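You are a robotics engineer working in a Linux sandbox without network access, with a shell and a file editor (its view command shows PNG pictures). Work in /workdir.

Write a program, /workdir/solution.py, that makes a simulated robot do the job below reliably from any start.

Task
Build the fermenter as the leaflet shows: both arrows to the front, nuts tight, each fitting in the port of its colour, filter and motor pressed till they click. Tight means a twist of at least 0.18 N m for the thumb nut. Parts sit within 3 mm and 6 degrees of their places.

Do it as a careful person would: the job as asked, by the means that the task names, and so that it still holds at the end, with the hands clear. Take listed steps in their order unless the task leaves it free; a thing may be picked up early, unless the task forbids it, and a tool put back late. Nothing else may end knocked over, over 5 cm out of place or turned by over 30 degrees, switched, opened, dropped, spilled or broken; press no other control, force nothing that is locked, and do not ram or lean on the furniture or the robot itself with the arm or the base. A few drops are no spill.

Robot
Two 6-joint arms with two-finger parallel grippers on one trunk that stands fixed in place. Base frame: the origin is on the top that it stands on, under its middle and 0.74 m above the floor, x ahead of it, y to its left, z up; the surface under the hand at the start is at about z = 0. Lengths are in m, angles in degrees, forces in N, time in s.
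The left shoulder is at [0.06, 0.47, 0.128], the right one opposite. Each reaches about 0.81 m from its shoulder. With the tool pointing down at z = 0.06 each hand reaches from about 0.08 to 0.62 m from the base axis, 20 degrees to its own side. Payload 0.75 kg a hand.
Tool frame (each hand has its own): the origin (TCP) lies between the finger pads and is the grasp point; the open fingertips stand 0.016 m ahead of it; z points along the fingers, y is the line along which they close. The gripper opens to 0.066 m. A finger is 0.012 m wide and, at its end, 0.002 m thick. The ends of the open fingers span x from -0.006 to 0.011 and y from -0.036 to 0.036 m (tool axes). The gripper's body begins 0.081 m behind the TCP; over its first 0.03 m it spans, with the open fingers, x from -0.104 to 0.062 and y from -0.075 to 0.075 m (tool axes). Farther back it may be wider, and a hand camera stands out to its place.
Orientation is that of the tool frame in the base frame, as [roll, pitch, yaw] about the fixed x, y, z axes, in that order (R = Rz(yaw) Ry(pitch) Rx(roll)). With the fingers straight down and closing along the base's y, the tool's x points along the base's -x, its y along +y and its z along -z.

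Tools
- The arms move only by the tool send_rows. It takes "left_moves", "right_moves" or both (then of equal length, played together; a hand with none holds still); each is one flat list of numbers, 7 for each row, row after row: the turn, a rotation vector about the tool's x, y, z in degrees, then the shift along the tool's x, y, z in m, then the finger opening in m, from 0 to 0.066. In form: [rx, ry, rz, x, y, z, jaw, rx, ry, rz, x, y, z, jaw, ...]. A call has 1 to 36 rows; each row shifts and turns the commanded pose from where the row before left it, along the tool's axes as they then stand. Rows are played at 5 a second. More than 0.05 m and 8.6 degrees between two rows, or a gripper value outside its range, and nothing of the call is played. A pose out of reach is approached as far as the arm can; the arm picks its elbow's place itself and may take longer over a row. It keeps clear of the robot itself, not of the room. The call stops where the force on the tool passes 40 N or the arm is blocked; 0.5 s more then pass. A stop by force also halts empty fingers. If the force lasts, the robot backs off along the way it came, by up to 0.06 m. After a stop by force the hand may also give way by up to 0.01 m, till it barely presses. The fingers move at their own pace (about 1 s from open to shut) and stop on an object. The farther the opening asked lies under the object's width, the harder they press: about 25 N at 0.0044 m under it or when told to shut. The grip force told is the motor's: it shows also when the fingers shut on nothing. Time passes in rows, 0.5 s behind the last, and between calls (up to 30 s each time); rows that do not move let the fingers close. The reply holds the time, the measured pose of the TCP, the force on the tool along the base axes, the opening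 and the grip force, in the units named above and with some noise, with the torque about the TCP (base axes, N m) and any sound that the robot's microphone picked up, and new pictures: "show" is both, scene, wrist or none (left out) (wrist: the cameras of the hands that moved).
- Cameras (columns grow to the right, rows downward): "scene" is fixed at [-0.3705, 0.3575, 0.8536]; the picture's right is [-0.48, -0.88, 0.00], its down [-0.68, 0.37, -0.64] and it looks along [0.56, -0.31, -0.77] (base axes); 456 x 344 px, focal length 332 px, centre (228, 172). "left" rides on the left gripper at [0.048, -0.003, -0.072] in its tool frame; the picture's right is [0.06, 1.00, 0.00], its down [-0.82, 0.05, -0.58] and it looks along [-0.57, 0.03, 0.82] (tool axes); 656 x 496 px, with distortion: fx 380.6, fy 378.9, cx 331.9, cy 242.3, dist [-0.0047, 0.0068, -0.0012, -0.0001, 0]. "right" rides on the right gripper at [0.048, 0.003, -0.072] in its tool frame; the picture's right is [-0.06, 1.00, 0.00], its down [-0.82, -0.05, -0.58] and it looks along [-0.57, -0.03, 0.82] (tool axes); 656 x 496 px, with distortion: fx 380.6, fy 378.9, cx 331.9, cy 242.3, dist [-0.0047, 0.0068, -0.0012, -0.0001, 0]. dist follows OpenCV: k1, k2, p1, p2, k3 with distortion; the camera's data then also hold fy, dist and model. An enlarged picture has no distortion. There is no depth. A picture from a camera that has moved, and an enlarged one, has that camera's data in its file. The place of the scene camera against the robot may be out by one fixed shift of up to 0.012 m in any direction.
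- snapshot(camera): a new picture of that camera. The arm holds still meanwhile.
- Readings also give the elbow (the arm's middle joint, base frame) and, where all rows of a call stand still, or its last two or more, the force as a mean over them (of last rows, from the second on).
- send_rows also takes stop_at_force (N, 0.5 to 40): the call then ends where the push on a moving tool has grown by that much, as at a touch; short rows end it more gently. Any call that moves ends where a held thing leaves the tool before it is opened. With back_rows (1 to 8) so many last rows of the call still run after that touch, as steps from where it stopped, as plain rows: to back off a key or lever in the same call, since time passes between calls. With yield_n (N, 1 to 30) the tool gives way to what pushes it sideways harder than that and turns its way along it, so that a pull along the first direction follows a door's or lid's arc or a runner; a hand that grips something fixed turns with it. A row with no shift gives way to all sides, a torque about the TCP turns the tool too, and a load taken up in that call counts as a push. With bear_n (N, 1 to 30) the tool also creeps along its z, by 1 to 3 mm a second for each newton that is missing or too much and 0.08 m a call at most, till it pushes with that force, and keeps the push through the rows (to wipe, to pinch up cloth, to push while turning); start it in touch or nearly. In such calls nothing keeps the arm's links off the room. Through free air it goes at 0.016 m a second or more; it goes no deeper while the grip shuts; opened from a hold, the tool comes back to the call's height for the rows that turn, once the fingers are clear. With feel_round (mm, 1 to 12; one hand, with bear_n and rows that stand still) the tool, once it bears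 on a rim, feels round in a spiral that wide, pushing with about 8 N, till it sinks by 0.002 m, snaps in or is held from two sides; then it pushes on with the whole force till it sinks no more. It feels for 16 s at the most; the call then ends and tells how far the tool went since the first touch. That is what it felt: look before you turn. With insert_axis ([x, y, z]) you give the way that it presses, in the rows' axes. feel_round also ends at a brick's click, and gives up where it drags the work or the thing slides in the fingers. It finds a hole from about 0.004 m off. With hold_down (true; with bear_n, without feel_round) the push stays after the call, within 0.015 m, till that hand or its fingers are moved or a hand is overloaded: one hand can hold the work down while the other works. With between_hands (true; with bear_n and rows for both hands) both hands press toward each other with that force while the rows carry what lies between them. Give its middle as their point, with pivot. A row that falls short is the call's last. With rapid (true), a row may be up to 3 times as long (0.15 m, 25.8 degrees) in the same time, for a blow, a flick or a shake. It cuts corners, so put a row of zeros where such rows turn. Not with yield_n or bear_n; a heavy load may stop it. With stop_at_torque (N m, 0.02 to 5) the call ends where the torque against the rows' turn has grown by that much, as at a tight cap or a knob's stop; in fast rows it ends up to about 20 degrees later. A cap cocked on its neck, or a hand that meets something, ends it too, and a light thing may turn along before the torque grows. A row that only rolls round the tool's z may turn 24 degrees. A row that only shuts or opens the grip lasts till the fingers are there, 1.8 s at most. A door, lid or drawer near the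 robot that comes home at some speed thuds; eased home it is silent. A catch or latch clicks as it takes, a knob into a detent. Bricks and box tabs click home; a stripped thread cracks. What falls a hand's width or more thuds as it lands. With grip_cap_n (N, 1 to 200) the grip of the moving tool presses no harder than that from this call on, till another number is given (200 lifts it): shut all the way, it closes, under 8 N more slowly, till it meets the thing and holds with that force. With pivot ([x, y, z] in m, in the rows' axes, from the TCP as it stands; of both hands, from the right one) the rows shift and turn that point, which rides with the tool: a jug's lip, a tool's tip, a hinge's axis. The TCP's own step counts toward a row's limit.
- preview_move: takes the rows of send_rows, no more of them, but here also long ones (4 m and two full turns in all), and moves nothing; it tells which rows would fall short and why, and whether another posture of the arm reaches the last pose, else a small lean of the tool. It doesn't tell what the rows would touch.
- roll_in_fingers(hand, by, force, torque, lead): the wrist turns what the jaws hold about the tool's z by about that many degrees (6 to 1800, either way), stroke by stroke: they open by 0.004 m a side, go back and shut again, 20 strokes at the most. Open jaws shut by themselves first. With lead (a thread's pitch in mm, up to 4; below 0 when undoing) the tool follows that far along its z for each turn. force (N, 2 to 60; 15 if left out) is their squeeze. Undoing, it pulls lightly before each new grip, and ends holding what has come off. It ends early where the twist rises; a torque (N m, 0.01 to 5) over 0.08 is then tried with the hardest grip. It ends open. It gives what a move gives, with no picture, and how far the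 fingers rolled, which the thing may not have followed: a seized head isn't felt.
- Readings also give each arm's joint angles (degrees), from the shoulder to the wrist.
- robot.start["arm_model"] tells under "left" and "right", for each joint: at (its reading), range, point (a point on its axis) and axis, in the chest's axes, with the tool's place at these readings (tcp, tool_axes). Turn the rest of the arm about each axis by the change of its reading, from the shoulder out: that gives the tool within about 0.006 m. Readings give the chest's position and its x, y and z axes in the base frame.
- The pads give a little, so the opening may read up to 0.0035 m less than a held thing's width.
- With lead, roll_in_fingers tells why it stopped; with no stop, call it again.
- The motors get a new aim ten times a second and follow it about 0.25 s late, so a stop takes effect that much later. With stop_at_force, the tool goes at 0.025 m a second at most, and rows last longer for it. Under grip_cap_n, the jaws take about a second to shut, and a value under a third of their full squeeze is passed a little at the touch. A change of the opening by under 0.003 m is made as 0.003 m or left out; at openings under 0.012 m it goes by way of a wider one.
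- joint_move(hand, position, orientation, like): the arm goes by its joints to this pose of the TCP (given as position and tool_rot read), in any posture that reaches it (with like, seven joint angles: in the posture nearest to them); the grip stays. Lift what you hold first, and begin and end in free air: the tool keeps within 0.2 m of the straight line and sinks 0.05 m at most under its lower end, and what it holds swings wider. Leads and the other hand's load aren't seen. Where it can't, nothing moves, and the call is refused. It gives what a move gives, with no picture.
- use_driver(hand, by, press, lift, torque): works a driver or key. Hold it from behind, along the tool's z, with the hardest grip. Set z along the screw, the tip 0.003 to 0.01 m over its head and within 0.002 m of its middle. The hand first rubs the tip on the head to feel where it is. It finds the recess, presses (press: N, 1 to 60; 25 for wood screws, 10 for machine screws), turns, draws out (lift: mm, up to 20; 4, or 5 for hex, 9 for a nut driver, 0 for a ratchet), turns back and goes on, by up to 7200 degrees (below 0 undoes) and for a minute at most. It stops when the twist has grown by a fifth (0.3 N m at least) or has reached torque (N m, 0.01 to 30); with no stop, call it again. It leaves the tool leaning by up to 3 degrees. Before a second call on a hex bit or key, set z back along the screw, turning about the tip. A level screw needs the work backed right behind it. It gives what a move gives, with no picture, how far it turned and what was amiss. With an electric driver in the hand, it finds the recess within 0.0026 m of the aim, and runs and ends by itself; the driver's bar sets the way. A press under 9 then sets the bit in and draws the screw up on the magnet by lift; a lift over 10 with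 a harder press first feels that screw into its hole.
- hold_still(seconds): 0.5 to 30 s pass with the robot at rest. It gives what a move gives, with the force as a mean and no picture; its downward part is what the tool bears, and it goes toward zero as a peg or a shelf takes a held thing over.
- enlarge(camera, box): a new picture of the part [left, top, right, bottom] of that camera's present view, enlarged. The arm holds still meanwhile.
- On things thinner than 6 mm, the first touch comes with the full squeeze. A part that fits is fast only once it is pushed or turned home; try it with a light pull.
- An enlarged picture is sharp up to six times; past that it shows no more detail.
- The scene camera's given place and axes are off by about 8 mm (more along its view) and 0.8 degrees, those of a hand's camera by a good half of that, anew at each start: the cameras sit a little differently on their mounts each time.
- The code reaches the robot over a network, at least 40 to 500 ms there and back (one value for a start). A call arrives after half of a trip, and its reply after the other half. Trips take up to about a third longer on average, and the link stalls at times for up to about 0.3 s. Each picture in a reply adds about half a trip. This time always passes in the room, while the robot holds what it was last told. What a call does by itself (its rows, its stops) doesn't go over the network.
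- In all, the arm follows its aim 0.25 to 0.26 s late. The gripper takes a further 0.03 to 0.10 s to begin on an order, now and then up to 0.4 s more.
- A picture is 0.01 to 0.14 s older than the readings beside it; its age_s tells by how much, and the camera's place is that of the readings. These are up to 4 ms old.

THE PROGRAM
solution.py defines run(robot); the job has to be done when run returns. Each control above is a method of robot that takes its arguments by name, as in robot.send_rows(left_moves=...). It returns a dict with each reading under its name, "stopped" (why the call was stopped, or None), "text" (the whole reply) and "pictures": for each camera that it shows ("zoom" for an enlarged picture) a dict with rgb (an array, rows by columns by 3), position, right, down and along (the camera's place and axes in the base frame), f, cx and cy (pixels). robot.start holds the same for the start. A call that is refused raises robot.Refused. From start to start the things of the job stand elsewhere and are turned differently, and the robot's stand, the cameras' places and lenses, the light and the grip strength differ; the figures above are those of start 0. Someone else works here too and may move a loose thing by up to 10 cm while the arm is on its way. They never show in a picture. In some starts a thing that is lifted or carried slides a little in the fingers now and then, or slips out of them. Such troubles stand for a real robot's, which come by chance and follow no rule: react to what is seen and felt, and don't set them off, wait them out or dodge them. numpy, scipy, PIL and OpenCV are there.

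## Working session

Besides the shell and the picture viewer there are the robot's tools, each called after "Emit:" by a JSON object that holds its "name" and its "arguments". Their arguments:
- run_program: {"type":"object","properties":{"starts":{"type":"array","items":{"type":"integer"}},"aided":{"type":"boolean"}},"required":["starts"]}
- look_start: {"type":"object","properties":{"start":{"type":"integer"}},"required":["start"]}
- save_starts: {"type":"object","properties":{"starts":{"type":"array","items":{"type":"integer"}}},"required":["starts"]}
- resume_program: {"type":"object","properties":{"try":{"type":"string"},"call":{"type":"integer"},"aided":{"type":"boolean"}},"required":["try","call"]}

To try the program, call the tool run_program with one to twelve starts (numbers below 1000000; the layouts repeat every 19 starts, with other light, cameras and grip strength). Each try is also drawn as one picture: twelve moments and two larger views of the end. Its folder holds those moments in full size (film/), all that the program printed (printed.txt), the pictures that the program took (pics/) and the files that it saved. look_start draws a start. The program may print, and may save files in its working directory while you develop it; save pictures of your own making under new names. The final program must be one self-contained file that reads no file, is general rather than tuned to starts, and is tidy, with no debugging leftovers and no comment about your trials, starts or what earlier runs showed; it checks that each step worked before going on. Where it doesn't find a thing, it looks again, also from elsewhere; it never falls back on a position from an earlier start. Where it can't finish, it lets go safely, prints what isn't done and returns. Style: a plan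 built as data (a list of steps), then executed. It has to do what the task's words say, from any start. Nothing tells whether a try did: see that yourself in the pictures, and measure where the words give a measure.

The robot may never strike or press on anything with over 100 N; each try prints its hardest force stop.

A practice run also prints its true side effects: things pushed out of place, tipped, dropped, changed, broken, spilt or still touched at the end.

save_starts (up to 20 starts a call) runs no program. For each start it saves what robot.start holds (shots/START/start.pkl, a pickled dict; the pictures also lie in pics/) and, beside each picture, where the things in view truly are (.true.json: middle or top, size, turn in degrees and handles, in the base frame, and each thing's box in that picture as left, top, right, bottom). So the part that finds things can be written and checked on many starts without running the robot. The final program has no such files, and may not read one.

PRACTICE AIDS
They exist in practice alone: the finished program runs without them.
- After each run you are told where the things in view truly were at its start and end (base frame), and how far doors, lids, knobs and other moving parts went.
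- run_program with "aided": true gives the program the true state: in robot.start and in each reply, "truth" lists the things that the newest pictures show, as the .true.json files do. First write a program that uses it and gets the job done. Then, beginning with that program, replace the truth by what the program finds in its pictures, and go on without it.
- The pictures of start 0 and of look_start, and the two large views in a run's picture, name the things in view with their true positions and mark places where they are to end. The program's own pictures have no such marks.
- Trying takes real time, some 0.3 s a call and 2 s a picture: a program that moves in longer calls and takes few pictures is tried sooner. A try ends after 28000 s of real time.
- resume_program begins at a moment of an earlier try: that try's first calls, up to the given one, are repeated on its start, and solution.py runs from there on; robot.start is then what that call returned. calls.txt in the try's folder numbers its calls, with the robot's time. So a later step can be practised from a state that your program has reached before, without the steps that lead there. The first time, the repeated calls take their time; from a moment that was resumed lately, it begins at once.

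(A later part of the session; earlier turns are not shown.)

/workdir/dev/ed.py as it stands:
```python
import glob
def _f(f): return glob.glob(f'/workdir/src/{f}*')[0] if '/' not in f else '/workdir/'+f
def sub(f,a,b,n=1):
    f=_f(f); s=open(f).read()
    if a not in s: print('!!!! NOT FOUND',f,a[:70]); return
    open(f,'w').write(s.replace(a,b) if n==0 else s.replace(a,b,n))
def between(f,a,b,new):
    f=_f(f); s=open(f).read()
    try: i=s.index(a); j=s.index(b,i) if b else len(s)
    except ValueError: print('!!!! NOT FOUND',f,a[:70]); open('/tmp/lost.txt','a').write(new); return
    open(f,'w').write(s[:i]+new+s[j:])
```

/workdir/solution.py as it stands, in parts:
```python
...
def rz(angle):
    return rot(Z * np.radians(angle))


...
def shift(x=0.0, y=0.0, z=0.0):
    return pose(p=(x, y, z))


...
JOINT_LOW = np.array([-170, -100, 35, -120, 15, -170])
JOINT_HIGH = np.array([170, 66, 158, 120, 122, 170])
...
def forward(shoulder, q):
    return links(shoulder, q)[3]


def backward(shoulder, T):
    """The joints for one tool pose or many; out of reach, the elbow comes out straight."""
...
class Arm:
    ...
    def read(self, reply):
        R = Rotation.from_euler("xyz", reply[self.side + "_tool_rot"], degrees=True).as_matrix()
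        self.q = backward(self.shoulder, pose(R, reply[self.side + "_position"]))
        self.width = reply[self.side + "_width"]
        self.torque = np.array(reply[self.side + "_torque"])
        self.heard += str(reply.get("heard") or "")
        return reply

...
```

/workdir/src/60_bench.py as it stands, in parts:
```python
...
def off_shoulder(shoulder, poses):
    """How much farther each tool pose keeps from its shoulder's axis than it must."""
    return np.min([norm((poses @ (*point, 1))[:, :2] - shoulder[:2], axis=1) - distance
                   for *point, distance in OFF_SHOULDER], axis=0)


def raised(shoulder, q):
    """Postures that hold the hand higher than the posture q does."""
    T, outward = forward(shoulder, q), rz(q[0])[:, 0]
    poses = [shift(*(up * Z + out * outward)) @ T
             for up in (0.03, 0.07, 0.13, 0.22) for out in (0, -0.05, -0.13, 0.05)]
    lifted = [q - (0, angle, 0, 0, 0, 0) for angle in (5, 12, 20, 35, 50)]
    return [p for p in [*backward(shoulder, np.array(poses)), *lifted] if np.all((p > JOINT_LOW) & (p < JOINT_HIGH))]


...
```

```bash
cd /workdir && cat src/65_find.py && grep -n "OFF_SHOULDER" -B2 -A3 src/*.py && cat dev/flip.py dev/dbg.py && diff -r src_old7 src
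```

```text
class Finder(Bench):
    """Finds the things on the table, and calibrates the arms on them."""

    SWEEPS = [(0.19, (15, 45, 75, 100)), (0.31, (85, 60, 35, 10)), (0.15, (-25, 20, 65, 110))]  # reach and turns

    def sweep(self, arm, reach, turns):
        self.park(self.partner(arm))
        arm.jaw = OPEN
        for inward in turns:
            self.travel(arm, self.lookout(arm, inward, reach))
            yield self.look(arm)

    def guesses(self, view, thing):
        """Groups of poses that a thing may have, going by one feature of a picture each."""
        name = thing.name
        if name == "leaflet":
            return [[end @ shift(x, 0.1, -0.007)
                     for ends in corners(view, 0.007) for end, x in zip(ends, (0.21, -0.21))]]
        if name == "stand":
            return [spun(pose(), RIM * Z, point, range(0, 180, 6)) for point in rings(view, RIM, (0.06, 0.049))]
        if name == "shaft":
            return [[shift(*point[:2])] for point in rings(view, 0.004, (0.047, 0.040))]
        if name == "holder":
            tags = {COLOURS[part.name]: (*SLOTS[part.name], HOLDER_TOP + 0.02) for part in self.stock}
            return by_colour(view, pose(), tags) if tags else []
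        if name == "plate":
            tags = {colour: (*at, PLATE_TOP) for colour, at in PORTS.items() if colour != "dark"}
            return by_colour(view, shift(z=RIM * (thing in self.built)), tags)
        levels = [0] if thing.T is None else [0, STAND_BASE, HOLDER_TOP, RIM + PLATE_TOP]
        tag, no_shelves = 0.85 * thing.hold * Z, [thing, self.things["leaflet"], *self.fixtures]
        groups = [poses for level in levels for rest in thing.attitudes
                  for poses in by_colour(view, shift(z=level) @ rest, {COLOURS[name]: tag})
                  if not level or self.room(np.r_[apply(poses[0], tag)[:2], level - 0.002], no_shelves) < 0.005]
        if name in NUTS:
            return [quarter for poses in groups for quarter in np.array_split(poses, 4)]
        return groups + [[self.slot(thing)]] if name in SLOTS else groups

    def spot(self, view, thing):
        """Searches a whole picture for a thing."""
        self.screen(self.placed(view), thing)
        joined = self.built if thing in self.built else [thing]
        fits = [self.fit(view, thing, poses, 0.006, 6, reach=18 if norm((poses[0] - view.place)[:3, 3]) < 0.19 else 6)
                for poses in self.guesses(view, thing) if len(poses)]
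        fits = [fit for fit in fits if self.room(apply(view.place @ fit.T, 0.005 * Z), joined) > 0.002]
        fits = [fit for fit in fits if fit.good(0.8)
                or all(norm((view.place @ fit.T - T)[:3, 3]) > 0.015 for T in thing.not_at)]
        best = max(fits, key=Fit.merit, default=Fit(pose()))
        if thing.name == "stand" and best.good():
            both_ways = [view.place @ best.T @ pose(rz(yaw)) for yaw in (0, 180)]
            best = max((self.fit(view, thing, [T], 0.001, reach=1) for T in both_ways), key=Fit.merit)
        return best

    def locate(self, views, thing, landmark=False):
        """Notes a thing from the view that shows it best; tells whether any does."""
        view, fit = max(((view, self.spot(view, thing)) for view in views), key=lambda pair: pair[1].merit())
        found = fit.good(0.6, 110 if landmark or thing.name == "leaflet" else 45)
        found = found or thing.name in SLOTS and fit.good(0.8, 25)
        if found:
            self.note(view, thing, fit, landmark)
        return found

    def inspect(self, arm, thing, landmark=False):
        """Sees from close by how a thing lies; a landmark is seen from two sides, which tells the arm's errors."""
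        self.park(self.partner(arm))
        wanted, distance = (2, 0.2 + 0.5 * thing.top) if landmark else (1, 0.16)
        arm.jaw, used, sightings = OPEN, [], 0
        while sightings < wanted and len(used) < wanted + 2:
            used.append(self.viewpoint(arm, apply(thing.T, 0.7 * thing.top * Z), distance, used))
            self.travel(arm, used[-1])
            sightings += self.locate([self.look(arm)], thing, landmark)
        if not sightings:
            raise self.gone(thing)

    def survey(self):
        """Finds every thing, and what is wrong with the arms' readings."""
        landmarks = [self.things[name] for name in ("plate", "holder", "stand")]
        others = [thing for thing in self.things.values() if thing not in landmarks + self.stock]
        for reach, turns in self.SWEEPS:
            views = []
            for arm in self.arms:
                views += self.sweep(arm, reach, turns)
                self.learn_fingers(arm, views[-3::2])
                for thing in landmarks:
                    self.locate(views[-len(turns):], thing, landmark=True)
            for thing in others:
                if thing.T is None:
                    self.locate(views, thing)
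            missing = [thing.name for thing in landmarks + others if thing.T is None]
            if not missing:
                break
        if set(missing) - {"leaflet"}:
            raise Trouble("not found: " + ", ".join(missing))
        (left, right), (plate, holder, stand) = self.arms, landmarks
        for arm, thing in ((right, stand), (right, holder), (left, plate), (left, stand)):
            self.inspect(arm, thing, landmark=True)

    def search_views(self, thing):
        """Pictures of where a thing last was, then of the whole table."""
        near = thing.T[:3, 3] * (1, 1, 0)
        arms = self.by_nearness(near)
        turn = -np.sign(arms[0].shoulder[1]) * heading(near - arms[0].shoulder)
        yield from self.sweep(arms[0], np.clip(norm((near - arms[0].shoulder)[:2]) - 0.06, 0.15, 0.36), [turn])
        for reach, turns in self.SWEEPS:
            for arm in arms:
                yield from self.sweep(arm, reach, turns)

    def find(self, thing):
        if not any(self.locate([view], thing) for view in self.search_views(thing)):
            raise Trouble(f"the {thing.name} is nowhere to be seen")


src/45_room.py-6-ROUGH_HAND = np.array([(0, 0, -0.02, 0.055), (0, 0, -0.095, 0.08), (-0.085, 0, -0.12, 0.04), (0, 0, -0.16, 0.045)])
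src/45_room.py-7-# Points of the hand, each with the distance that it must keep from its shoulder's axis.
src/45_room.py:8:OFF_SHOULDER = [(0, 0, 0, 0.128), (0, 0, -0.093, 0.138), (0, -0.075, -0.093, 0.122), (0, 0.075, -0.093, 0.122)]
src/45_room.py-9-FINGER_EDGE = np.array([[0.0135, 0.0188, -0.015], [0.0086, 0.0019, 0.016], [0.0086, 0, 0.016],
src/45_room.py-10-                        [-0.001, 0, 0.016], [-0.024, 0.0065, -0.035]])
src/45_room.py-11-
--
src/60_bench.py-5-    """How much farther each tool pose keeps from its shoulder's axis than it must."""
src/60_bench.py-6-    return np.min([norm((poses @ (*point, 1))[:, :2] - shoulder[:2], axis=1) - distance
src/60_bench.py:7:                   for *point, distance in OFF_SHOULDER], axis=0)
src/60_bench.py-8-
src/60_bench.py-9-
src/60_bench.py-10-def raised(shoulder, q):

STOP=('place','red')
_perform2=perform
def perform(b,skill,name):
    if name=='shaft': return True
    if skill=='place' and name in NUTS:
        nut=b.things[name]; rng=np.random.default_rng(int(abs(b.arms[0].q.sum())*1e4))
        def setup(*a):
            if False:
                arm,take,stop=b.best_way(nut,SEATS[name]); b.pick(arm,nut,take)
                arm.line(shift(z=rng.uniform(0.04,0.16))@arm.tool()@pose(ry(rng.uniform(-25,25))@rx(rng.uniform(-25,25))))
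                SPY.send_rows(**{arm.side+'_moves':[0,0,0,0.01,0,0,arm.width+0.02]*3+[0,0,0,-0.01,0,0,arm.width+0.02]*3})
                with suppress(Trouble): arm.grip(0)
            else:
                spot=b.rests(nut)[0].T[:2,3]
                b.place(nut,Seat('',shift(*spot)@nut.attitudes[-1])); b.built.remove(nut); nut.lost=True
            log('PRINT SET UP',name)
        b.setup=setup; _perform2(b,'setup',name)
        try: b.recover()
        except Trouble as e: print(e)
    if skill=='tighten' and b.things[name] not in b.built: return True
    ok=_perform2(b,skill,name)
    if not ok and name in NUTS: print('FAILED',skill,name); b.things[name].lost=False; b.free_hands(); return True
    return ok


# ================================================================== DEV ONLY
import pickle, time, traceback, os
np.set_printoptions(linewidth=200, suppress=True)
class Spy:
    def __init__(s, robot):
        s._r = robot; s.start = robot.start; s.Refused = robot.Refused; s.n = 0; s.last_truth=[]; s.t=0; s.force={}
        s.f = open('calls.log', 'a'); s.eat(robot.start)
    def eat(s, r):
        if r.get('truth') is not None: s.last_truth = r['truth']
        s.t=r.get('time_s',s.t)
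        for side in ('left','right'): s.force[side]=r.get(side+'_contact_force',s.force.get(side))
    def __getattr__(s, name):
        if name.startswith('__'): raise AttributeError(name)
        def f(**k):
            r = getattr(s._r, name)(**k); s.n += 1; s.eat(r)
            kk = {a: (len(b) // 7 if a.endswith('_moves') else b) for a, b in k.items()}
            side = k.get('hand') or k.get('camera') or ('left' if 'left_moves' in k else 'right')
            extra = [l for l in r['text'].split('\n') if not l.startswith(('left', 'right', 'chest', 'time_s','taken','stops so far')) and l.strip()]
            print(s.n, name, kk, {a[len(side)+1:]: r[a] for a in r if a.startswith(side) and 'elbow' not in a and 'joint' not in a}, r['stopped'], extra, file=s.f, flush=True)
            if extra and name=='send_rows': log('  !!',side,str(extra)[:200])
            for cam, p in (r.get('pictures') or {}).items():
                s.pic = dict(p, truth=r.get('truth'), cam=k.get('camera'), n=s.n)
            return r
        return f
def log(*a):
    print(SPY.n, *a, file=open('log.txt', 'a'))
def fmt(T): return f"p{(T[:3,3]*1000).round(1)} ax{np.degrees(T[:2,2]).round(1)} yaw{heading(T[:3,0]):.1f}"
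def dtw(A,B): return (twist(inv(A)@B)*[57.3,57.3,57.3,1e3,1e3,1e3]).round(1)
def patch(cls,name):
    def deco(f):
        old=getattr(cls,name); setattr(cls,name,lambda self,*a,**k: f(lambda *a2,**k2: old(self,*a2,**k2),self,*a,**k))
    return deco
@patch(Bench,'look')
def _(old, self, arm, *a, **k):
    v = old(arm, *a, **k); v.n = SPY.n; v.im = v.rgb[:, :, ::-1].copy(); v.truth=SPY.pic['truth']
    os.makedirs('v', exist_ok=True)
    e = cv2.morphologyEx(v.blind.astype(np.uint8), cv2.MORPH_GRADIENT, np.ones((2, 2))) > 0; v.im[e] = (255, 128, 0)
    cv2.putText(v.im, f"{v.n} {arm.side}", (5, 490), 0, 0.7, (0, 255, 255), 2)
    cv2.imwrite(f'v/{v.n:04d}.jpg', v.im)
    p = dict(SPY.pic); p['rgb'] = cv2.imencode('.png', p['rgb'])[1]
    pickle.dump(dict(pic=p, side=arm.side, q=v.q, state=state_of(self)), open(f'v/{v.n:04d}.pkl', 'wb'))
    return v
def paint(v, shape, fit):
    if not hasattr(v, 'im'): return
    p, px, n, k = v.samples(shape, fit.T)
    if len(p) == 0: return
    off, st = nearest_edges(v, px, n, k, 1)
    for q, o, s in zip(px, off, st): cv2.circle(v.im, tuple(np.rint(q * 16).astype(int)), 14, (0, 255, 0) if abs(o) < .9 and s > .2 else (0, 0, 255), -1, cv2.LINE_AA, 4)
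    cv2.imwrite(f'v/{v.n:04d}.jpg', v.im, [cv2.IMWRITE_JPEG_QUALITY, 90])
NAMES = {'stand': 'fermenter stand', 'holder': 'probe holder', 'leaflet': 'leaflet', 'shaft': 'stirrer shaft', 'plate': 'head plate', 'motor': 'stirrer motor',
         'first nut': 'thumb nut', 'second nut': 'thumb nut', 'yellow': 'temperature probe', 'blue': 'oxygen probe', 'red': 'acidity probe', 'green': 'air pipe', 'condenser': 'condenser', 'filter': 'air filter'}
def terr(thing,T,truth=None):
    c=apply(T,(thing.tip+thing.top)/2*Z) if thing.name not in('holder','stand') else None
    ts=[t for t in (truth or SPY.last_truth or []) if t['name']==NAMES[thing.name]]
    if not ts: return ''
    if c is None: c=np.r_[T[:2,3],ts[0]['centre'][2]+T[2,3]]
    t=min(ts,key=lambda t:norm(c-t['centre']))
    return f"ERR{((c-t['centre'])*1000).round(1)} true{t['centre']} y{t['yaw']:.0f} t{t['tilt']}"
@patch(Bench,'fit')
def _(old, self, view, thing, T, *a, **k):
    f = old(view, thing, T, *a, **k)
    if not getattr(self,'quiet',0):
        paint(view, thing.shape, f)
        log('  fit', view.arm.side[0], thing.name, f'{f.hits}/{f.count}', fmt(view.place @ f.T), 'd', ((view.place @ f.T - T[0])[:3, 3] * 1000).round(1), terr(thing,view.place@f.T,view.truth))
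    return f
@patch(Finder,'spot')
def _(old,self,view,thing):
    self.quiet=1; f=old(view,thing); self.quiet=0
    if f.good(0.55,40): paint(view,thing.shape,f)
    self.spots=getattr(self,'spots','')+f' {view.n}:{f.hits}/{f.count}'*(f.hits>0); return f
@patch(Finder,'locate')
def _(old,self,views,thing,*a,**k):
    self.spots=''; r=old(views,thing,*a,**k)
    log('  locate',thing.name,self.spots,*((fmt(thing.T),'mark',thing.mark,terr(thing,thing.T,[t for v in views for t in v.truth or []])) if r else ('NO',))); return r
@patch(Builder,'fit_in_hand')
def _(old,self,view,arm):
    G=arm.held; f=old(view,arm); paint(view,arm.part.shape,f); N=inv(arm.tool())@view.place@f.T
    log('  hand',view.arm.side[0],arm.part.name,f'{f.hits}/{f.count}',dtw(shift(*PAD),N@inv(G)@shift(*PAD)),'ax',np.degrees((view.place@f.T)[:2,2]).round(1),terr(arm.part,view.place@f.T),'before',terr(arm.part,arm.tool()@G)[:22])
    return f
@patch(Builder,'best_way')
def _(old,self,part,*a):
    t=time.time(); w=old(part,*a)
    log(' way',part.name,fmt(self.seat_pose(w[2])),(w[2].host[:1] or 'T'),w[0].side,'tilt',round(np.degrees(np.arctan2(w[1][2,0],-w[1][2,2]))),f'{time.time()-t:.1f}s'); return w
GOAL=None
@patch(Builder,'lower')
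def _(old,self,arm,goal,*a,**k):
    global GOAL
    GOAL=goal
    try: r=old(arm,goal,*a,**k)
    finally: GOAL=None
    log(' lowered',r); return r
@patch(Arm,'send')
def _(old,self,rows,**k):
    r=old(rows,**k)
    pickle.dump((SPY.n,self.side,self.aim,self.q,self.part and self.part.name,len(rows),GOAL is not None,SPY.force[self.side]),open('joints.pkl','ab'))
    if GOAL is not None and self.part:
        D=inv(GOAL)@self.tool()@self.held; tip=self.part.tip*Z
        log('   ',traceback.extract_stack()[-4].name[:3],f'tip{((apply(D,tip)-tip)*1000).round(1)} ax{np.degrees(D[:2,2]).round(1)} yaw{heading(D[:3,0]):.1f} F{SPY.force[self.side]} w{self.width}')
    return r
@patch(Arm,'grip')
def _(old,self,jaw,**k):
    r=old(jaw,**k)
    if jaw==0 and k.get('grip_cap_n')!=15: log('  closed',self.width,r[self.side+'_grasp_force'])
    return r
@patch(Arm,'roll')
def _(old,self,a,**k):
    r=old(a,**k)
    if a>0: log('  roll',round(a,1),f'q5 {self.q[5]:.1f} tq {-self.torque@forward(self.shoulder,self.q)[:3,2]:.2f}',np.round(SPY.force[self.side]).astype(int),self.width,f'lag {(self.aim-self.q)[5]:.1f}',nutinfo(self))
    return r
def nutinfo(arm):
    ts=[t for t in SPY.last_truth or [] if t['name']=='thumb nut']; ps=[t for t in SPY.last_truth or [] if t['name']=='head plate']
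    if not ts or not ps: return ''
    p=apply(arm.tool(),PAD); t=min(ts,key=lambda t:norm(p-t['centre']))
    return f"nut {t['yaw']} {((p-t['centre'])*1000).round(0)} plate {ps[0]['centre']} {ps[0]['yaw']}"
@patch(Arm,'press')
def _(old,self,F,*a,**k):
    r=old(F,*a,**k)
    if GOAL is None and F: log('  press',F,fmt(self.tool()@shift(*FINGERTIP)),SPY.force[self.side])
    return r
@patch(Arm,'settle')
def _(old,self,T,point,*a,**k):
    n=SPY.n; relax=self.relax; self.relax=lambda:(log('  !! blocked',(self.miss(T,point)*1000).round(1)),relax())
    try: old(T,point,*a,**k)
    finally: del self.relax
def state_of(b):
    c=b.calibration; ms=c.models; simple=(int,float,bool,str,np.ndarray,type(None),tuple)
    return pickle.dumps(dict(things={n:{k:v for k,v in t.__dict__.items() if isinstance(v,simple) and k not in('hold','radius','tip','top')} for n,t in b.things.items()},
        stock=[t.name for t in b.stock], built=[t.name for t in b.built], arms=[dict({k:v for k,v in a.__dict__.items() if isinstance(v,simple)},part=a.part and a.part.name,model=a.model.__dict__) for a in b.arms],
        marks=c.marks,cov=c.covariance,sightings=[(ms.index(s[0]),*s[1:]) for s in c.sightings],fingers=[(ms.index(s[0]),*s[1:]) for s in c.finger_fits]))
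def restore(b,blob):
    d=pickle.loads(blob); c=b.calibration
    for n,t in d['things'].items(): b.things[n].__dict__.update(t)
    b.built=[b.things[n] for n in d.get('built',['stand'])]; b.stock=[b.things[n] for n in d['stock']]; b.things['holder'].shape=holder_shape(d['stock'])
    for a,s in zip(b.arms,d['arms']):
        a.model.__dict__.update(s.pop('model')); a.__dict__.update(s); a.part=a.part and b.things[a.part]
    c.marks,c.covariance=d['marks'],d['cov']; c.sightings=[(c.models[s[0]],*s[1:]) for s in d['sightings']]; c.finger_fits=[(c.models[s[0]],*s[1:]) for s in d['fingers']]
_perform=perform; _run=run; _print=print; RESUME=None; STOP=None
def print(*a,**k):
    if 'file' not in k: log('PRINT',*a)
    _print(*a,**k)
def perform(b,skill,name):
    global RESUME
    if RESUME:
        if (skill,name)!=RESUME[1]: return True
        n,blob=pickle.load(open(f'/workdir/runs/{RESUME[0]}/state/{skill}_{name}.pkl','rb')); restore(b,blob); SPY.n=n; RESUME=None
    if (skill,name)==STOP: raise StopIteration
    os.makedirs('state',exist_ok=True); pickle.dump((SPY.n,state_of(b)),open(f'state/{skill}_{name}.pkl','wb'))
    log('STEP',skill,name,f't={SPY.t:.0f} real={time.time()-T0:.0f}')
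    return _perform(b,skill,name)
def run(robot):
    global SPY,T0
    SPY=Spy(robot); T0=time.time()
    if RESUME: SPY.start=pickle.load(open(f'/workdir/runs/{RESUME[0]}/start.pkl','rb'))
    pickle.dump(dict(SPY.start),open('start.pkl','wb'))
    try: _run(SPY)
    except StopIteration: pass
    except Exception: log(traceback.format_exc()[-1500:]); print('EXC')
    log('END',f't={SPY.t:.0f} real={time.time()-T0:.0f}')
diff -r src_old7/30_parts.py src/30_parts.py
83,87c83,91
<     shape = Shape()
<     shape.cylinder(AXIS, 0.0058, NUT_TOP, 0.0136, "brass", 4)
<     shape.circle(AXIS, NUT_TOP, 0.0133, "brass", 64, half=-1)
<     shape.circle(AXIS, NUT_TOP, 0.0133, n=48, half=1)
<     shape.circle(AXIS, 0.0058, 0.0136, "brass", 64, half=1)
---
>     shape, neck = Shape(), 0.0052
>     shape.cylinder(AXIS, neck, NUT_TOP, 0.0137, "brass", 6)
>     shape.cylinder(AXIS, 0, neck, 0.0077, "brass", 4)
>     for z in (neck, NUT_TOP):
>         shape.circle(AXIS, z, 0.0133, "brass", 64, half=-1)
>         shape.circle(AXIS, z, 0.0133, n=48, half=1)
>         shape.solid.rings.append((z, 0, 0.03))  # the shiny wall counts only where it is seen from the side
>     for z in (0, neck):
>         shape.circle(AXIS, z, 0.0077, n=24, half=1)
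89,90c93
<         shape.circle(AXIS, z, 0.0033, n=20)
<     shape.solid = Solid(rings=[(NUT_TOP, 0.0027, 0.05)])
---
>         shape.circle(AXIS, z, 0.0032, n=20)
diff -r src_old7/45_room.py src/45_room.py
5c5
< TILTS, SPINS = np.arange(-110, 111, 10), np.arange(0, 360, 10)
---
> TILTS, SPINS = np.arange(-150, 151, 10), np.arange(0, 360, 10)
78c78
<     middle, leans = np.average(rims[:, 0], weights=np.repeat(masses, 2)), np.arange(0, 180, 0.25)
---
>     middle, leans = np.average(rims[:, 0], weights=np.repeat(masses, 2)), np.linspace(0, 180, 721)
80c80,81
<     stable = (heights == minimum_filter1d(heights, 81)) & (leans < 135) & ((leans > 0) | (rims.min() == 0))
---
>     stable = heights == minimum_filter1d(heights, 81)
>     stable[[0, -1]] = rims[np.argsort(rims[:, 0])[[0, -1]], 1] >= 0.007
108,109c109,111
<         return np.array([[pose(rz(spin) @ ry(180 - tilt), self.hold * Z) @ shift(*-PAD) for spin in SPINS]
<                          for tilt in TILTS])
---
>         holds = np.where(np.abs(TILTS) > 110, self.hold / 2, self.hold)
>         return np.array([[pose(rz(spin) @ ry(180 - tilt), hold * Z) @ shift(*-PAD) for spin in SPINS]
>                          for tilt, hold in zip(TILTS, holds)])
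diff -r src_old7/60_bench.py src/60_bench.py
3a4,9
> def off_shoulder(shoulder, poses):
>     """How much farther each tool pose keeps from its shoulder's axis than it must."""
>     return np.min([norm((poses @ (*point, 1))[:, :2] - shoulder[:2], axis=1) - distance
>                    for *point, distance in OFF_SHOULDER], axis=0)
> 
> 
42a49,51
>     def by_nearness(self, point):
>         return sorted(self.arms, key=lambda arm: norm(arm.shoulder - point))
> 
124a134,139
>     def gone(self, thing):
>         """Marks a thing as one to be searched for; gives the trouble to raise."""
>         thing.lost = True
>         thing.not_at += [thing.T] * (thing.name in COLOURS)
>         return Trouble(f"the {thing.name} is not where it was")
> 
133,135c148
<             thing.lost = True
<             thing.not_at += [thing.T] * (thing.name in COLOURS)
<             raise Trouble(f"the {thing.name} is not where it was")
---
>             raise self.gone(thing)
167,169c180
<         able = slack > 0
<         for *point, distance in OFF_SHOULDER:
<             able &= norm((poses @ (*point, 1))[:, :2] - arm.shoulder[:2], axis=1) > distance
---
>         able = (slack > 0) & (off_shoulder(arm.shoulder, poses) > 0)
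diff -r src_old7/65_find.py src/65_find.py
33a34,35
>         if name in NUTS:
>             return [quarter for poses in groups for quarter in np.array_split(poses, 4)]
40c42,43
<         fits = [self.fit(view, thing, poses, 0.006, 6, reach=6) for poses in self.guesses(view, thing) if len(poses)]
---
>         fits = [self.fit(view, thing, poses, 0.006, 6, reach=18 if norm((poses[0] - view.place)[:3, 3]) < 0.19 else 6)
>                 for poses in self.guesses(view, thing) if len(poses)]
59,60c62,63
<     def sight_landmark(self, arm, thing):
<         """Looks at a thing from two sides, which tells the arm's errors."""
---
>     def inspect(self, arm, thing, landmark=False):
>         """Sees from close by how a thing lies; a landmark is seen from two sides, which tells the arm's errors."""
62,64c65,68
<         used, sightings = [], 0
<         while sightings < 2 and len(used) < 4:
<             used.append(self.viewpoint(arm, apply(thing.T, 0.7 * thing.top * Z), 0.2 + 0.5 * thing.top, used))
---
>         wanted, distance = (2, 0.2 + 0.5 * thing.top) if landmark else (1, 0.16)
>         arm.jaw, used, sightings = OPEN, [], 0
>         while sightings < wanted and len(used) < wanted + 2:
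>             used.append(self.viewpoint(arm, apply(thing.T, 0.7 * thing.top * Z), distance, used))
66c70
<             sightings += self.locate([self.look(arm)], thing, landmark=True)
---
>             sightings += self.locate([self.look(arm)], thing, landmark)
68,69c72
<             thing.lost = True
<             raise Trouble(f"the {thing.name} is not where it seemed to be")
---
>             raise self.gone(thing)
92c95
<             self.sight_landmark(arm, thing)
---
>             self.inspect(arm, thing, landmark=True)
97c100
<         arms = sorted(self.arms, key=lambda arm: norm(arm.shoulder - near))
---
>         arms = self.by_nearness(near)
diff -r src_old7/70_job.py src/70_job.py
59a60
>         slant = (TILTS / 15) ** 2 + 2 * REGRIP * (np.abs(TILTS) > 30) * (not seat.watched)
65c66
<             costs[-1] = 1.5 * costs[-1] + (TILTS[:, None] / 15) ** 2
---
>             costs[-1] = 1.5 * costs[-1] + slant[:, None]
262a264,265
>             if part.name in NUTS:
>                 self.inspect(self.by_nearness(part.T[:3, 3])[0], part)
```

```bash
cd /workdir && cat src/50_arm.py && cat dev/n7.py && ls runs | tail -20
```

```text
# ------------------------------------------------------------------- an arm


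class Trouble(Exception):
    """A step did not go as it should."""


class Blocked(Trouble):
    """Something is in the way of a hand."""


def eased(count):
    """Shares of a way, for so many rows, that start and end gently."""
    return (1 - np.cos(np.pi * np.arange(1, count + 1) / count)) / 2


def between(A, B, shares):
    """Poses on the straight way from A to B."""
    turn = rotvec(inv(A) @ B)
    return np.array([pose(A[:3, :3] @ rot(s * turn), A[:3, 3] + s * (B - A)[:3, 3]) for s in shares])


def steps_between(poses):
    """The turns (degrees) and shifts that lead from each pose to the next."""
    steps = inv(poses[:-1]) @ poses[1:]
    return np.c_[np.degrees(Rotation.from_matrix(steps[:, :3, :3]).as_rotvec()), steps[:, :3, 3]]


class Arm:
    """Brings one tool to true poses in spite of its joints' sag and friction."""

    SAG = np.array([0, -0.7, -0.5, 0, 0, 0])  # how far a joint's command lies from where it comes to
    STIFFNESS = np.radians([43, 265, 227, 78, 37, 10])  # N m a degree

    def __init__(self, robot, side):
        self.robot, self.side, self.jaw, self.heard = robot, side, OPEN, ""
        self.balks = []  # postures in which the robot would not go on
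        self.part, self.held = None, None  # the part in the fingers, and its pose in the tool frame
        self.shoulder = np.add(robot.start["chest position"], robot.start["arm_model"][side]["point"][1])
        self.read(robot.start)
        self.first_view = View(robot.start["pictures"][side])
        self.model = ArmModel(self.shoulder, inv(forward(self.shoulder, self.q)) @ self.first_view.told)
        self.sag, self.aim = self.SAG, self.q + self.SAG

    def read(self, reply):
        R = Rotation.from_euler("xyz", reply[self.side + "_tool_rot"], degrees=True).as_matrix()
        self.q = backward(self.shoulder, pose(R, reply[self.side + "_position"]))
        self.width = reply[self.side + "_width"]
        self.torque = np.array(reply[self.side + "_torque"])
        self.heard += str(reply.get("heard") or "")
        return reply

    def tool(self):
        return self.model.tool(self.q)

    def friction(self):
        """How far beyond its sag each joint's command must lie before it moves."""
        reach = norm((apply(self.tool(), -0.12 * Z) - self.shoulder)[:2])
        return np.array([0.25 * reach, 1.75 * max(reach - 0.09, 0.05), 0.3, 0.05, 0.06, 0])

    def miss(self, T, point):
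        """The way from a point of the tool frame to where the pose T has it."""
        return apply(T, point) - apply(self.tool(), point)

    def send(self, rows, **options):
        rows = np.c_[rows, np.full(len(rows), self.jaw)]
        reply = self.read(self.robot.send_rows(**{self.side + "_moves": rows.ravel().tolist()}, **options))
        if reply["stopped"]:
            self.aim = self.q
        if self.part and self.width < 0.6 * self.part.radius:
            part, self.part = self.part, None
            part.lost, part.T = True, shift(*self.tool()[:2, 3], -1)
            raise Trouble(f"the {part.name} slipped from the fingers")
        if "out of reach" in reply["text"]:
            self.aim = self.q + self.sag
            self.balks.append(self.q)
            raise Trouble(f"the {self.side} arm cannot reach where it should")
        return reply

    def grip(self, jaw, **options):
        self.jaw = min(jaw, OPEN)
        return self.send(np.zeros((1, 6)), **options)

    def roll(self, angle, **options):
        """Turns the tool about its own axis."""
        count = int(np.ceil(abs(angle) / 23 + 1e-6))
        self.aim = self.aim + (0, 0, 0, 0, 0, angle)
        return self.send(np.outer([1] * count + [0], (0, 0, angle / count, 0, 0, 0)), **options)

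    def play(self, aims):
        """Commands the joints to one aim after the other."""
        rows, self.aim = steps_between(forward(self.shoulder, np.vstack([self.aim, aims]))), aims[-1]
        for part in np.array_split(rows, int(np.ceil(len(rows) / 36))):
            reply = self.send(part)
            if reply["stopped"]:
                break
        return reply

    def follow(self, postures, free=True):
        """Leads the joints through postures; in free air it also learns their present sag."""
        before, lead, aims, anchor, friction = self.q, self.aim - self.q, [], self.q, self.friction()
        for posture in postures:
            moving = np.abs(posture - anchor) > 0.05
            lead = np.where(moving, self.sag + friction * np.sign(posture - anchor), lead)
            anchor = np.where(moving, posture, anchor)
            aims.append(anchor + lead)
        stopped = self.play(aims)["stopped"]
        if stopped:
            self.balks.append(self.q)
            passed = np.argmin(norm(postures - self.q, axis=1))
            self.play(np.linspace(self.q, (postures[passed - 3] if passed > 2 else before) + self.sag, 8))
            raise Trouble(f"the {self.side} arm was {stopped}")
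        if free:
            lag, way, friction = self.aim - self.q, np.sign(lead - self.sag), self.friction()
            dragged = ((self.q - before) * way > 0.06) & (np.abs(self.q - before) < 8)
            self.sag = np.where(dragged, lag - way * friction, np.clip(self.sag, lag - friction, lag + friction))

    def line(self, T, pace=0.012, free=True):
        """Goes straight to a pose, at a mean of pace metres a row."""
        step = twist(inv(self.tool()) @ T)
        count = int(np.ceil(max(norm(step[3:]) / pace, np.degrees(norm(step[:3])) / 4, 1)))
        self.follow(self.model.joints(between(self.tool(), T, [*eased(count), 1])), free)

    def move(self, way, pace=0.004, free=True):
        self.line(shift(*way) @ self.tool(), pace, free)

    def settle(self, T, point, within=0.0006):
        """Corrects until a point of the tool frame is where the pose T has it, unless something is in the way."""
        if np.degrees(norm(rotvec(inv(T) @ self.tool()))) > 0.8:
            self.line(T)
        sags = []
        for _ in range(9):
            miss = self.miss(T, point)
            miss[2] *= abs(miss[2]) > 0.002
            if norm(miss) < within:
                return
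            if sags and np.abs(self.sag - sags[0]).max() > 1.4:
                self.sag = sags[0]
                self.relax()
                break
            self.move(miss)
            sags.append(self.sag)
        if norm(miss) > 0.004:
            raise Blocked(f"the {self.side} arm does not get where it should")

    def relax(self):
        self.play([self.q + self.sag] * 2)

    def press(self, force, point):
        """Bears down with so many newtons at a point of the tool frame that rests on something."""
        wrench = np.r_[np.cross(apply(self.tool(), point), -force * Z), -force * Z]
        torques = joint_twists(self.shoulder, self.q).T @ wrench
        aim = self.q + self.sag + torques / self.STIFFNESS + 0.7 * self.friction() * np.tanh(torques)
        return self.play(self.aim + np.outer([*eased(4), 1], aim - self.aim))


"""what the robot refused near its shoulder against what it did"""
exec(open('/workdir/dev/lib.py').read())
bad=[];ok=[]
for f in glob.glob('/workdir/runs/0[234]*/calls.log'):
    try: st=pickle.load(open(f[:-9]+'start.pkl','rb'))
    except Exception: continue
    for l in open(f):
        m=re.search(r"\{'(left|right)_moves.*'position': (\[.*?\]), 'tool_rot': (\[.*?\]).*'width': ([\d.]+)",l)
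        if not m: continue
        sh=np.add(st['chest position'],st['arm_model'][m[1]]['point'][1]); p=np.array(eval(m[2]))-sh*(1,1,0)
        if norm(p[:2])>0.24: continue
        T=pose(Rotation.from_euler('xyz',eval(m[3]),degrees=True).as_matrix(),p)
        (bad if "robot's body" in l else ok).append((off_shoulder(np.zeros(3),T[None])[0],T,float(m[4]),f.split('/')[-2]+'#'+l.split()[0]))
def line(x):
    T=x[1]; return f"{x[0]*1000:.0f} w{x[2]} {x[3]} "+' '.join(f"({norm(q[:2])*1000:.0f},{q[2]*1000:.0f})" for q in apply(T,[(0,0,0.016)]+[o[:3] for o in OFF_SHOULDER]))
print('refused'); [print(line(x)) for x in sorted(bad,key=lambda x:x[0])[::1+len(bad)//22]]
print('done',len(ok)); seen=set()
for x in sorted(ok,key=lambda x:x[0]):
    k=(round(x[0]*150),round(x[1][2,3]*25))
    if k not in seen and len(seen)<16: seen.add(k); print(line(x))
044_start164
044_start165
044_start166
044_start167
044_start168
044_start169
044_start170
044_start171
044_start172
044_start173
045_start0
045_start11
045_start14
045_start3
045_start5
045_start7
046_start15
046_start18
046_start2
046_start8
```

```bash
cd /workdir && cat > /tmp/e.py <<'EOF'
exec(open('/workdir/dev/ed.py').read())
sub('60','''    """Postures that hold the hand higher than the posture q does."""
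    T, outward = forward(shoulder, q), rz(q[0])[:, 0]
    poses = [shift(*(up * Z + out * outward)) @ T
             for up in (0.03, 0.07, 0.13, 0.22) for out in (0, -0.05, -0.13, 0.05)]
    lifted = [q - (0, angle, 0, 0, 0, 0) for angle in (5, 12, 20, 35, 50)]
    return [p for p in [*backward(shoulder, np.array(poses)), *lifted] if np.all((p > JOINT_LOW) & (p < JOINT_HIGH))]
''','''    """Postures that hold the hand higher than the posture q does; the low ones don't close in on the shoulder."""
    T, outward = forward(shoulder, q), rz(q[0])[:, 0]
    poses = np.array([shift(*(up * Z + out * outward)) @ T
                      for up in (0.03, 0.07, 0.13, 0.22) for out in (0, -0.05, -0.13, 0.05)])
    gaps = off_shoulder(shoulder, poses)
    poses = poses[(gaps > min(gaps[0] - 0.001, 0.03)) | (poses[:, 2, 3] > 0.18) & (gaps > -0.015)]
    lifted = [q - (0, angle, 0, 0, 0, 0) for angle in (5, 12, 20, 35, 50)]
    return [p for p in [*backward(shoulder, poses), *lifted] if np.all((p > JOINT_LOW) & (p < JOINT_HIGH))]
''')
EOF
python /tmp/e.py && sed -n 1,22p src/60_bench.py && cat src/*.py dev/dbg.py dev/flip.py > solution.py && python -c "import solution" && cat runs/044_start167/printed.txt runs/044_start168/printed.txt; grep -n -i "reach" runs/044_start167/calls.txt | head; head -5 runs/044_start167/calls.txt
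```

```text
# ------------------------------------------------- the bench: seeing and moving


def off_shoulder(shoulder, poses):
    """How much farther each tool pose keeps from its shoulder's axis than it must."""
    return np.min([norm((poses @ (*point, 1))[:, :2] - shoulder[:2], axis=1) - distance
                   for *point, distance in OFF_SHOULDER], axis=0)


def raised(shoulder, q):
    """Postures that hold the hand higher than the posture q does; the low ones don't close in on the shoulder."""
    T, outward = forward(shoulder, q), rz(q[0])[:, 0]
    poses = np.array([shift(*(up * Z + out * outward)) @ T
                      for up in (0.03, 0.07, 0.13, 0.22) for out in (0, -0.05, -0.13, 0.05)])
    gaps = off_shoulder(shoulder, poses)
    poses = poses[(gaps > min(gaps[0] - 0.001, 0.03)) | (poses[:, 2, 3] > 0.18) & (gaps > -0.015)]
    lifted = [q - (0, angle, 0, 0, 0, 0) for angle in (5, 12, 20, 35, 50)]
    return [p for p in [*backward(shoulder, poses), *lifted] if np.all((p > JOINT_LOW) & (p < JOINT_HIGH))]


def open_path(lengths, clear):
    """The shortest path from node 0 to node 1 whose every leg is clear, if one is found."""
place second nut: the left arm cannot reach where it should
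place second nut: the left arm cannot reach where it should
The fermenter is built.
place motor: the right arm cannot reach where it should
The fermenter is built.
1 3.0 s send_rows
2 5.3 s send_rows
3 5.4 s snapshot
4 7.6 s send_rows
5 7.7 s snapshot
```

Emit:
{"name": "run_program", "arguments": {"starts": [2,8,15,18], "aided": true}}

```text
start 2: the program ran to its end; ended at 1372 s after 589 calls; force stops 1, the hardest at 41 N; side effects: none; picture: runs/047_start2/film.png
truly, at the start (base frame, m): stirrer shaft middle [0.214, 0.162, 0.073], turned 39.0 degrees; head plate middle [0.012, 0.25, 0.017], turned -62.0 degrees; acidity probe middle [0.29, -0.343, 0.082], turned -79.0 degrees; oxygen probe middle [0.28, -0.289, 0.082], turned -79.0 degrees; temperature probe middle [0.225, -0.3, 0.084], turned -79.0 degrees; air pipe middle [0.215, -0.245, 0.079], turned -79.0 degrees; condenser middle [0.27, -0.235, 0.131], turned -79.0 degrees; thumb nut middle [0.16, 0.282, 0.009], turned -53.0 degrees; thumb nut middle [0.218, 0.264, 0.009], turned 89.0 degrees; air filter middle [0.235, -0.354, 0.122], turned 101.0 degrees; stirrer motor middle [0.02, -0.248, 0.018], turned 19.0 degrees; probe holder middle [0.252, -0.294, 0.057], turned -79.0 degrees; reagent jar cap middle [0.548, 0.56, 0.098], turned -75.0 degrees; reagent jar middle [0.548, 0.56, 0.052], turned -75.0 degrees; leaflet middle [0.505, 0.167, 0.133], turned -90.0 degrees
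truly, at the end (base frame, m): stirrer shaft middle [0.175, 0.17, 0.073], turned 36.0 degrees; head plate middle [0.168, -0.05, 0.155], turned -90.0 degrees; oxygen probe middle [0.28, -0.289, 0.082], turned -79.0 degrees; temperature probe middle [0.225, -0.3, 0.084], turned -79.0 degrees; air pipe middle [0.215, -0.245, 0.079], turned -79.0 degrees; condenser middle [0.27, -0.235, 0.131], turned -79.0 degrees; thumb nut middle [0.168, 0.028, 0.154], turned 153.0 degrees; thumb nut middle [0.168, -0.128, 0.155], turned -144.0 degrees; stirrer motor middle [0.02, -0.248, 0.018], turned 19.0 degrees; fermenter stand middle [0.168, -0.05, 0.079], turned -90.0 degrees; probe holder middle [0.252, -0.294, 0.057], turned -79.0 degrees; reagent jar cap middle [0.548, 0.56, 0.098], turned -75.0 degrees; reagent jar middle [0.548, 0.56, 0.052], turned -75.0 degrees
setup first nut: the left arm was stopped in row 3 (left hand): the force on the tool passed its limit at 41 N (the readings are from after the stop); the commanded pose is now the measured one

start 8: the program ran to its end; ended at 1502 s after 698 calls; force stops 0; side effects: none; picture: runs/047_start8/film.png
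truly, at the start (base frame, m): stirrer shaft middle [0.178, 0.243, 0.073], turned 91.0 degrees; head plate middle [0.017, 0.275, 0.017], turned 98.0 degrees; acidity probe middle [0.281, -0.235, 0.082], turned -73.0 degrees; temperature probe middle [0.211, -0.199, 0.084], turned -73.0 degrees; air pipe middle [0.194, -0.147, 0.079], turned -73.0 degrees; condenser middle [0.248, -0.13, 0.131], turned -73.0 degrees; thumb nut middle [0.257, 0.323, 0.009], turned 74.0 degrees; thumb nut middle [0.212, 0.407, 0.009], turned -64.0 degrees; air filter middle [0.227, -0.252, 0.122], turned 107.0 degrees; stirrer motor middle [0.078, -0.283, 0.018], turned -113.0 degrees; probe holder middle [0.237, -0.191, 0.057], turned -73.0 degrees; fermenter stand middle [0.168, 0.05, 0.079], turned -90.0 degrees; leaflet middle [0.405, 0.369, 0.133], turned -88.0 degrees; glass slide carton middle [0.548, -0.53, 0.014], turned -83.0 degrees
truly, at the end (base frame, m): stirrer shaft middle [0.178, 0.243, 0.073], turned 91.0 degrees; head plate middle [0.169, 0.048, 0.155], turned -91.0 degrees; acidity probe middle [0.281, -0.235, 0.082], turned -73.0 degrees; oxygen probe middle [0.264, -0.182, 0.082], turned -73.0 degrees; temperature probe middle [0.211, -0.199, 0.084], turned -73.0 degrees; air pipe middle [0.194, -0.147, 0.079], turned -73.0 degrees; condenser middle [0.248, -0.13, 0.131], turned -73.0 degrees; thumb nut middle [0.169, 0.126, 0.154], turned 120.0 degrees; thumb nut middle [0.168, -0.03, 0.155], turned 132.0 degrees; air filter middle [0.227, -0.252, 0.122], turned 107.0 degrees; stirrer motor middle [0.078, -0.283, 0.018], turned -113.0 degrees; fermenter stand middle [0.168, 0.048, 0.079], turned -91.0 degrees; probe holder middle [0.237, -0.191, 0.057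], turned -73.0 degrees; leaflet middle [0.405, 0.369, 0.133], turned -88.0 degrees; reagent jar cap middle [0.548, 0.66, 0.098], turned -75.0 degrees; reagent jar middle [0.548, 0.66, 0.052], turned -75.0 degrees
setup second nut: the second nut is not where it was

start 15: the program ran to its end; ended at 1347 s after 552 calls; force stops 0; side effects: none; picture: runs/047_start15/film.png
truly, at the start (base frame, m): stirrer shaft middle [0.283, 0.203, 0.073], turned -88.0 degrees; head plate middle [0.111, 0.234, 0.017], turned 1.0 degrees; acidity probe middle [0.262, -0.325, 0.082], turned -74.0 degrees; oxygen probe middle [0.246, -0.272, 0.082], turned -74.0 degrees; temperature probe middle [0.193, -0.287, 0.084], turned -74.0 degrees; air pipe middle [0.177, -0.235, 0.079], turned -74.0 degrees; condenser middle [0.231, -0.219, 0.131], turned -74.0 degrees; thumb nut middle [0.326, 0.373, 0.009], turned 102.0 degrees; air filter middle [0.208, -0.34, 0.122], turned 106.0 degrees; stirrer motor middle [0.018, -0.292, 0.018], turned 89.0 degrees; probe holder middle [0.219, -0.28, 0.057], turned -74.0 degrees; fermenter stand middle [0.168, 0.0, 0.079], turned -90.0 degrees; leaflet middle [0.487, 0.298, 0.133], turned -85.0 degrees
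truly, at the end (base frame, m): stirrer shaft middle [0.283, 0.203, 0.073], turned -88.0 degrees; head plate middle [0.167, 0.001, 0.155], turned -90.0 degrees; acidity probe middle [0.262, -0.325, 0.082], turned -74.0 degrees; oxygen probe middle [0.246, -0.272, 0.082], turned -74.0 degrees; temperature probe middle [0.193, -0.287, 0.084], turned -74.0 degrees; air pipe middle [0.177, -0.235, 0.079], turned -74.0 degrees; condenser middle [0.231, -0.219, 0.131], turned -74.0 degrees; thumb nut middle [0.168, -0.078, 0.155], turned -7.0 degrees; thumb nut middle [0.168, 0.078, 0.154], turned 70.0 degrees; air filter middle [0.208, -0.34, 0.122], turned 106.0 degrees; stirrer motor middle [0.018, -0.292, 0.018], turned 89.0 degrees; fermenter stand middle [0.168, 0.0, 0.079], turned -90.0 degrees; probe holder middle [0.219, -0.28, 0.057], turned -74.0 degrees; leaflet middle [0.487, 0.298, 0.133], turned -85.0 degrees; reagent jar cap middle [0.548, 0.61, 0.098], turned -75.0 degrees; reagent jar middle [0.548, 0.61, 0.052], turned -75.0 degrees

start 18: the program ran to its end; ended at 1131 s after 519 calls; force stops 0; side effects: none; picture: runs/047_start18/film.png
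truly, at the start (base frame, m): stirrer shaft middle [0.237, 0.17, 0.073], turned -19.0 degrees; head plate middle [0.007, 0.201, 0.017], turned -75.0 degrees; acidity probe middle [0.336, -0.366, 0.082], turned -55.0 degrees; oxygen probe middle [0.305, -0.321, 0.082], turned -55.0 degrees; temperature probe middle [0.259, -0.353, 0.084], turned -55.0 degrees; air pipe middle [0.227, -0.308, 0.079], turned -55.0 degrees; condenser middle [0.273, -0.276, 0.131], turned -55.0 degrees; thumb nut middle [0.153, 0.299, 0.009], turned 162.0 degrees; air filter middle [0.291, -0.398, 0.122], turned 125.0 degrees; stirrer motor middle [0.006, -0.214, 0.018], turned -126.0 degrees; probe holder middle [0.282, -0.337, 0.057], turned -55.0 degrees; leaflet middle [0.435, 0.264, 0.133], turned -89.0 degrees; reagent jar cap middle [0.548, 0.56, 0.098], turned -75.0 degrees; reagent jar middle [0.548, 0.56, 0.052], turned -75.0 degrees; fermenter stand middle [0.168, -0.05, 0.079], turned -90.0 degrees
truly, at the end (base frame, m): stirrer shaft middle [0.237, 0.17, 0.073], turned -19.0 degrees; head plate middle [0.17, -0.053, 0.155], turned -91.0 degrees; acidity probe middle [0.336, -0.366, 0.082], turned -55.0 degrees; oxygen probe middle [0.305, -0.321, 0.082], turned -55.0 degrees; condenser middle [0.273, -0.276, 0.131], turned -55.0 degrees; thumb nut middle [0.17, 0.026, 0.154], turned 56.0 degrees; thumb nut middle [0.168, -0.129, 0.155], turned -129.0 degrees; stirrer motor middle [0.006, -0.214, 0.018], turned -126.0 degrees; fermenter stand middle [0.169, -0.051, 0.079], turned -91.0 degrees; probe holder middle [0.282, -0.337, 0.057], turned -55.0 degrees; leaflet middle [0.435, 0.264, 0.133], turned -89.0 degrees; reagent jar cap middle [0.548, 0.56, 0.098],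 turned -75.0 degrees; reagent jar middle [0.548, 0.56, 0.052], turned -75.0 degrees
```

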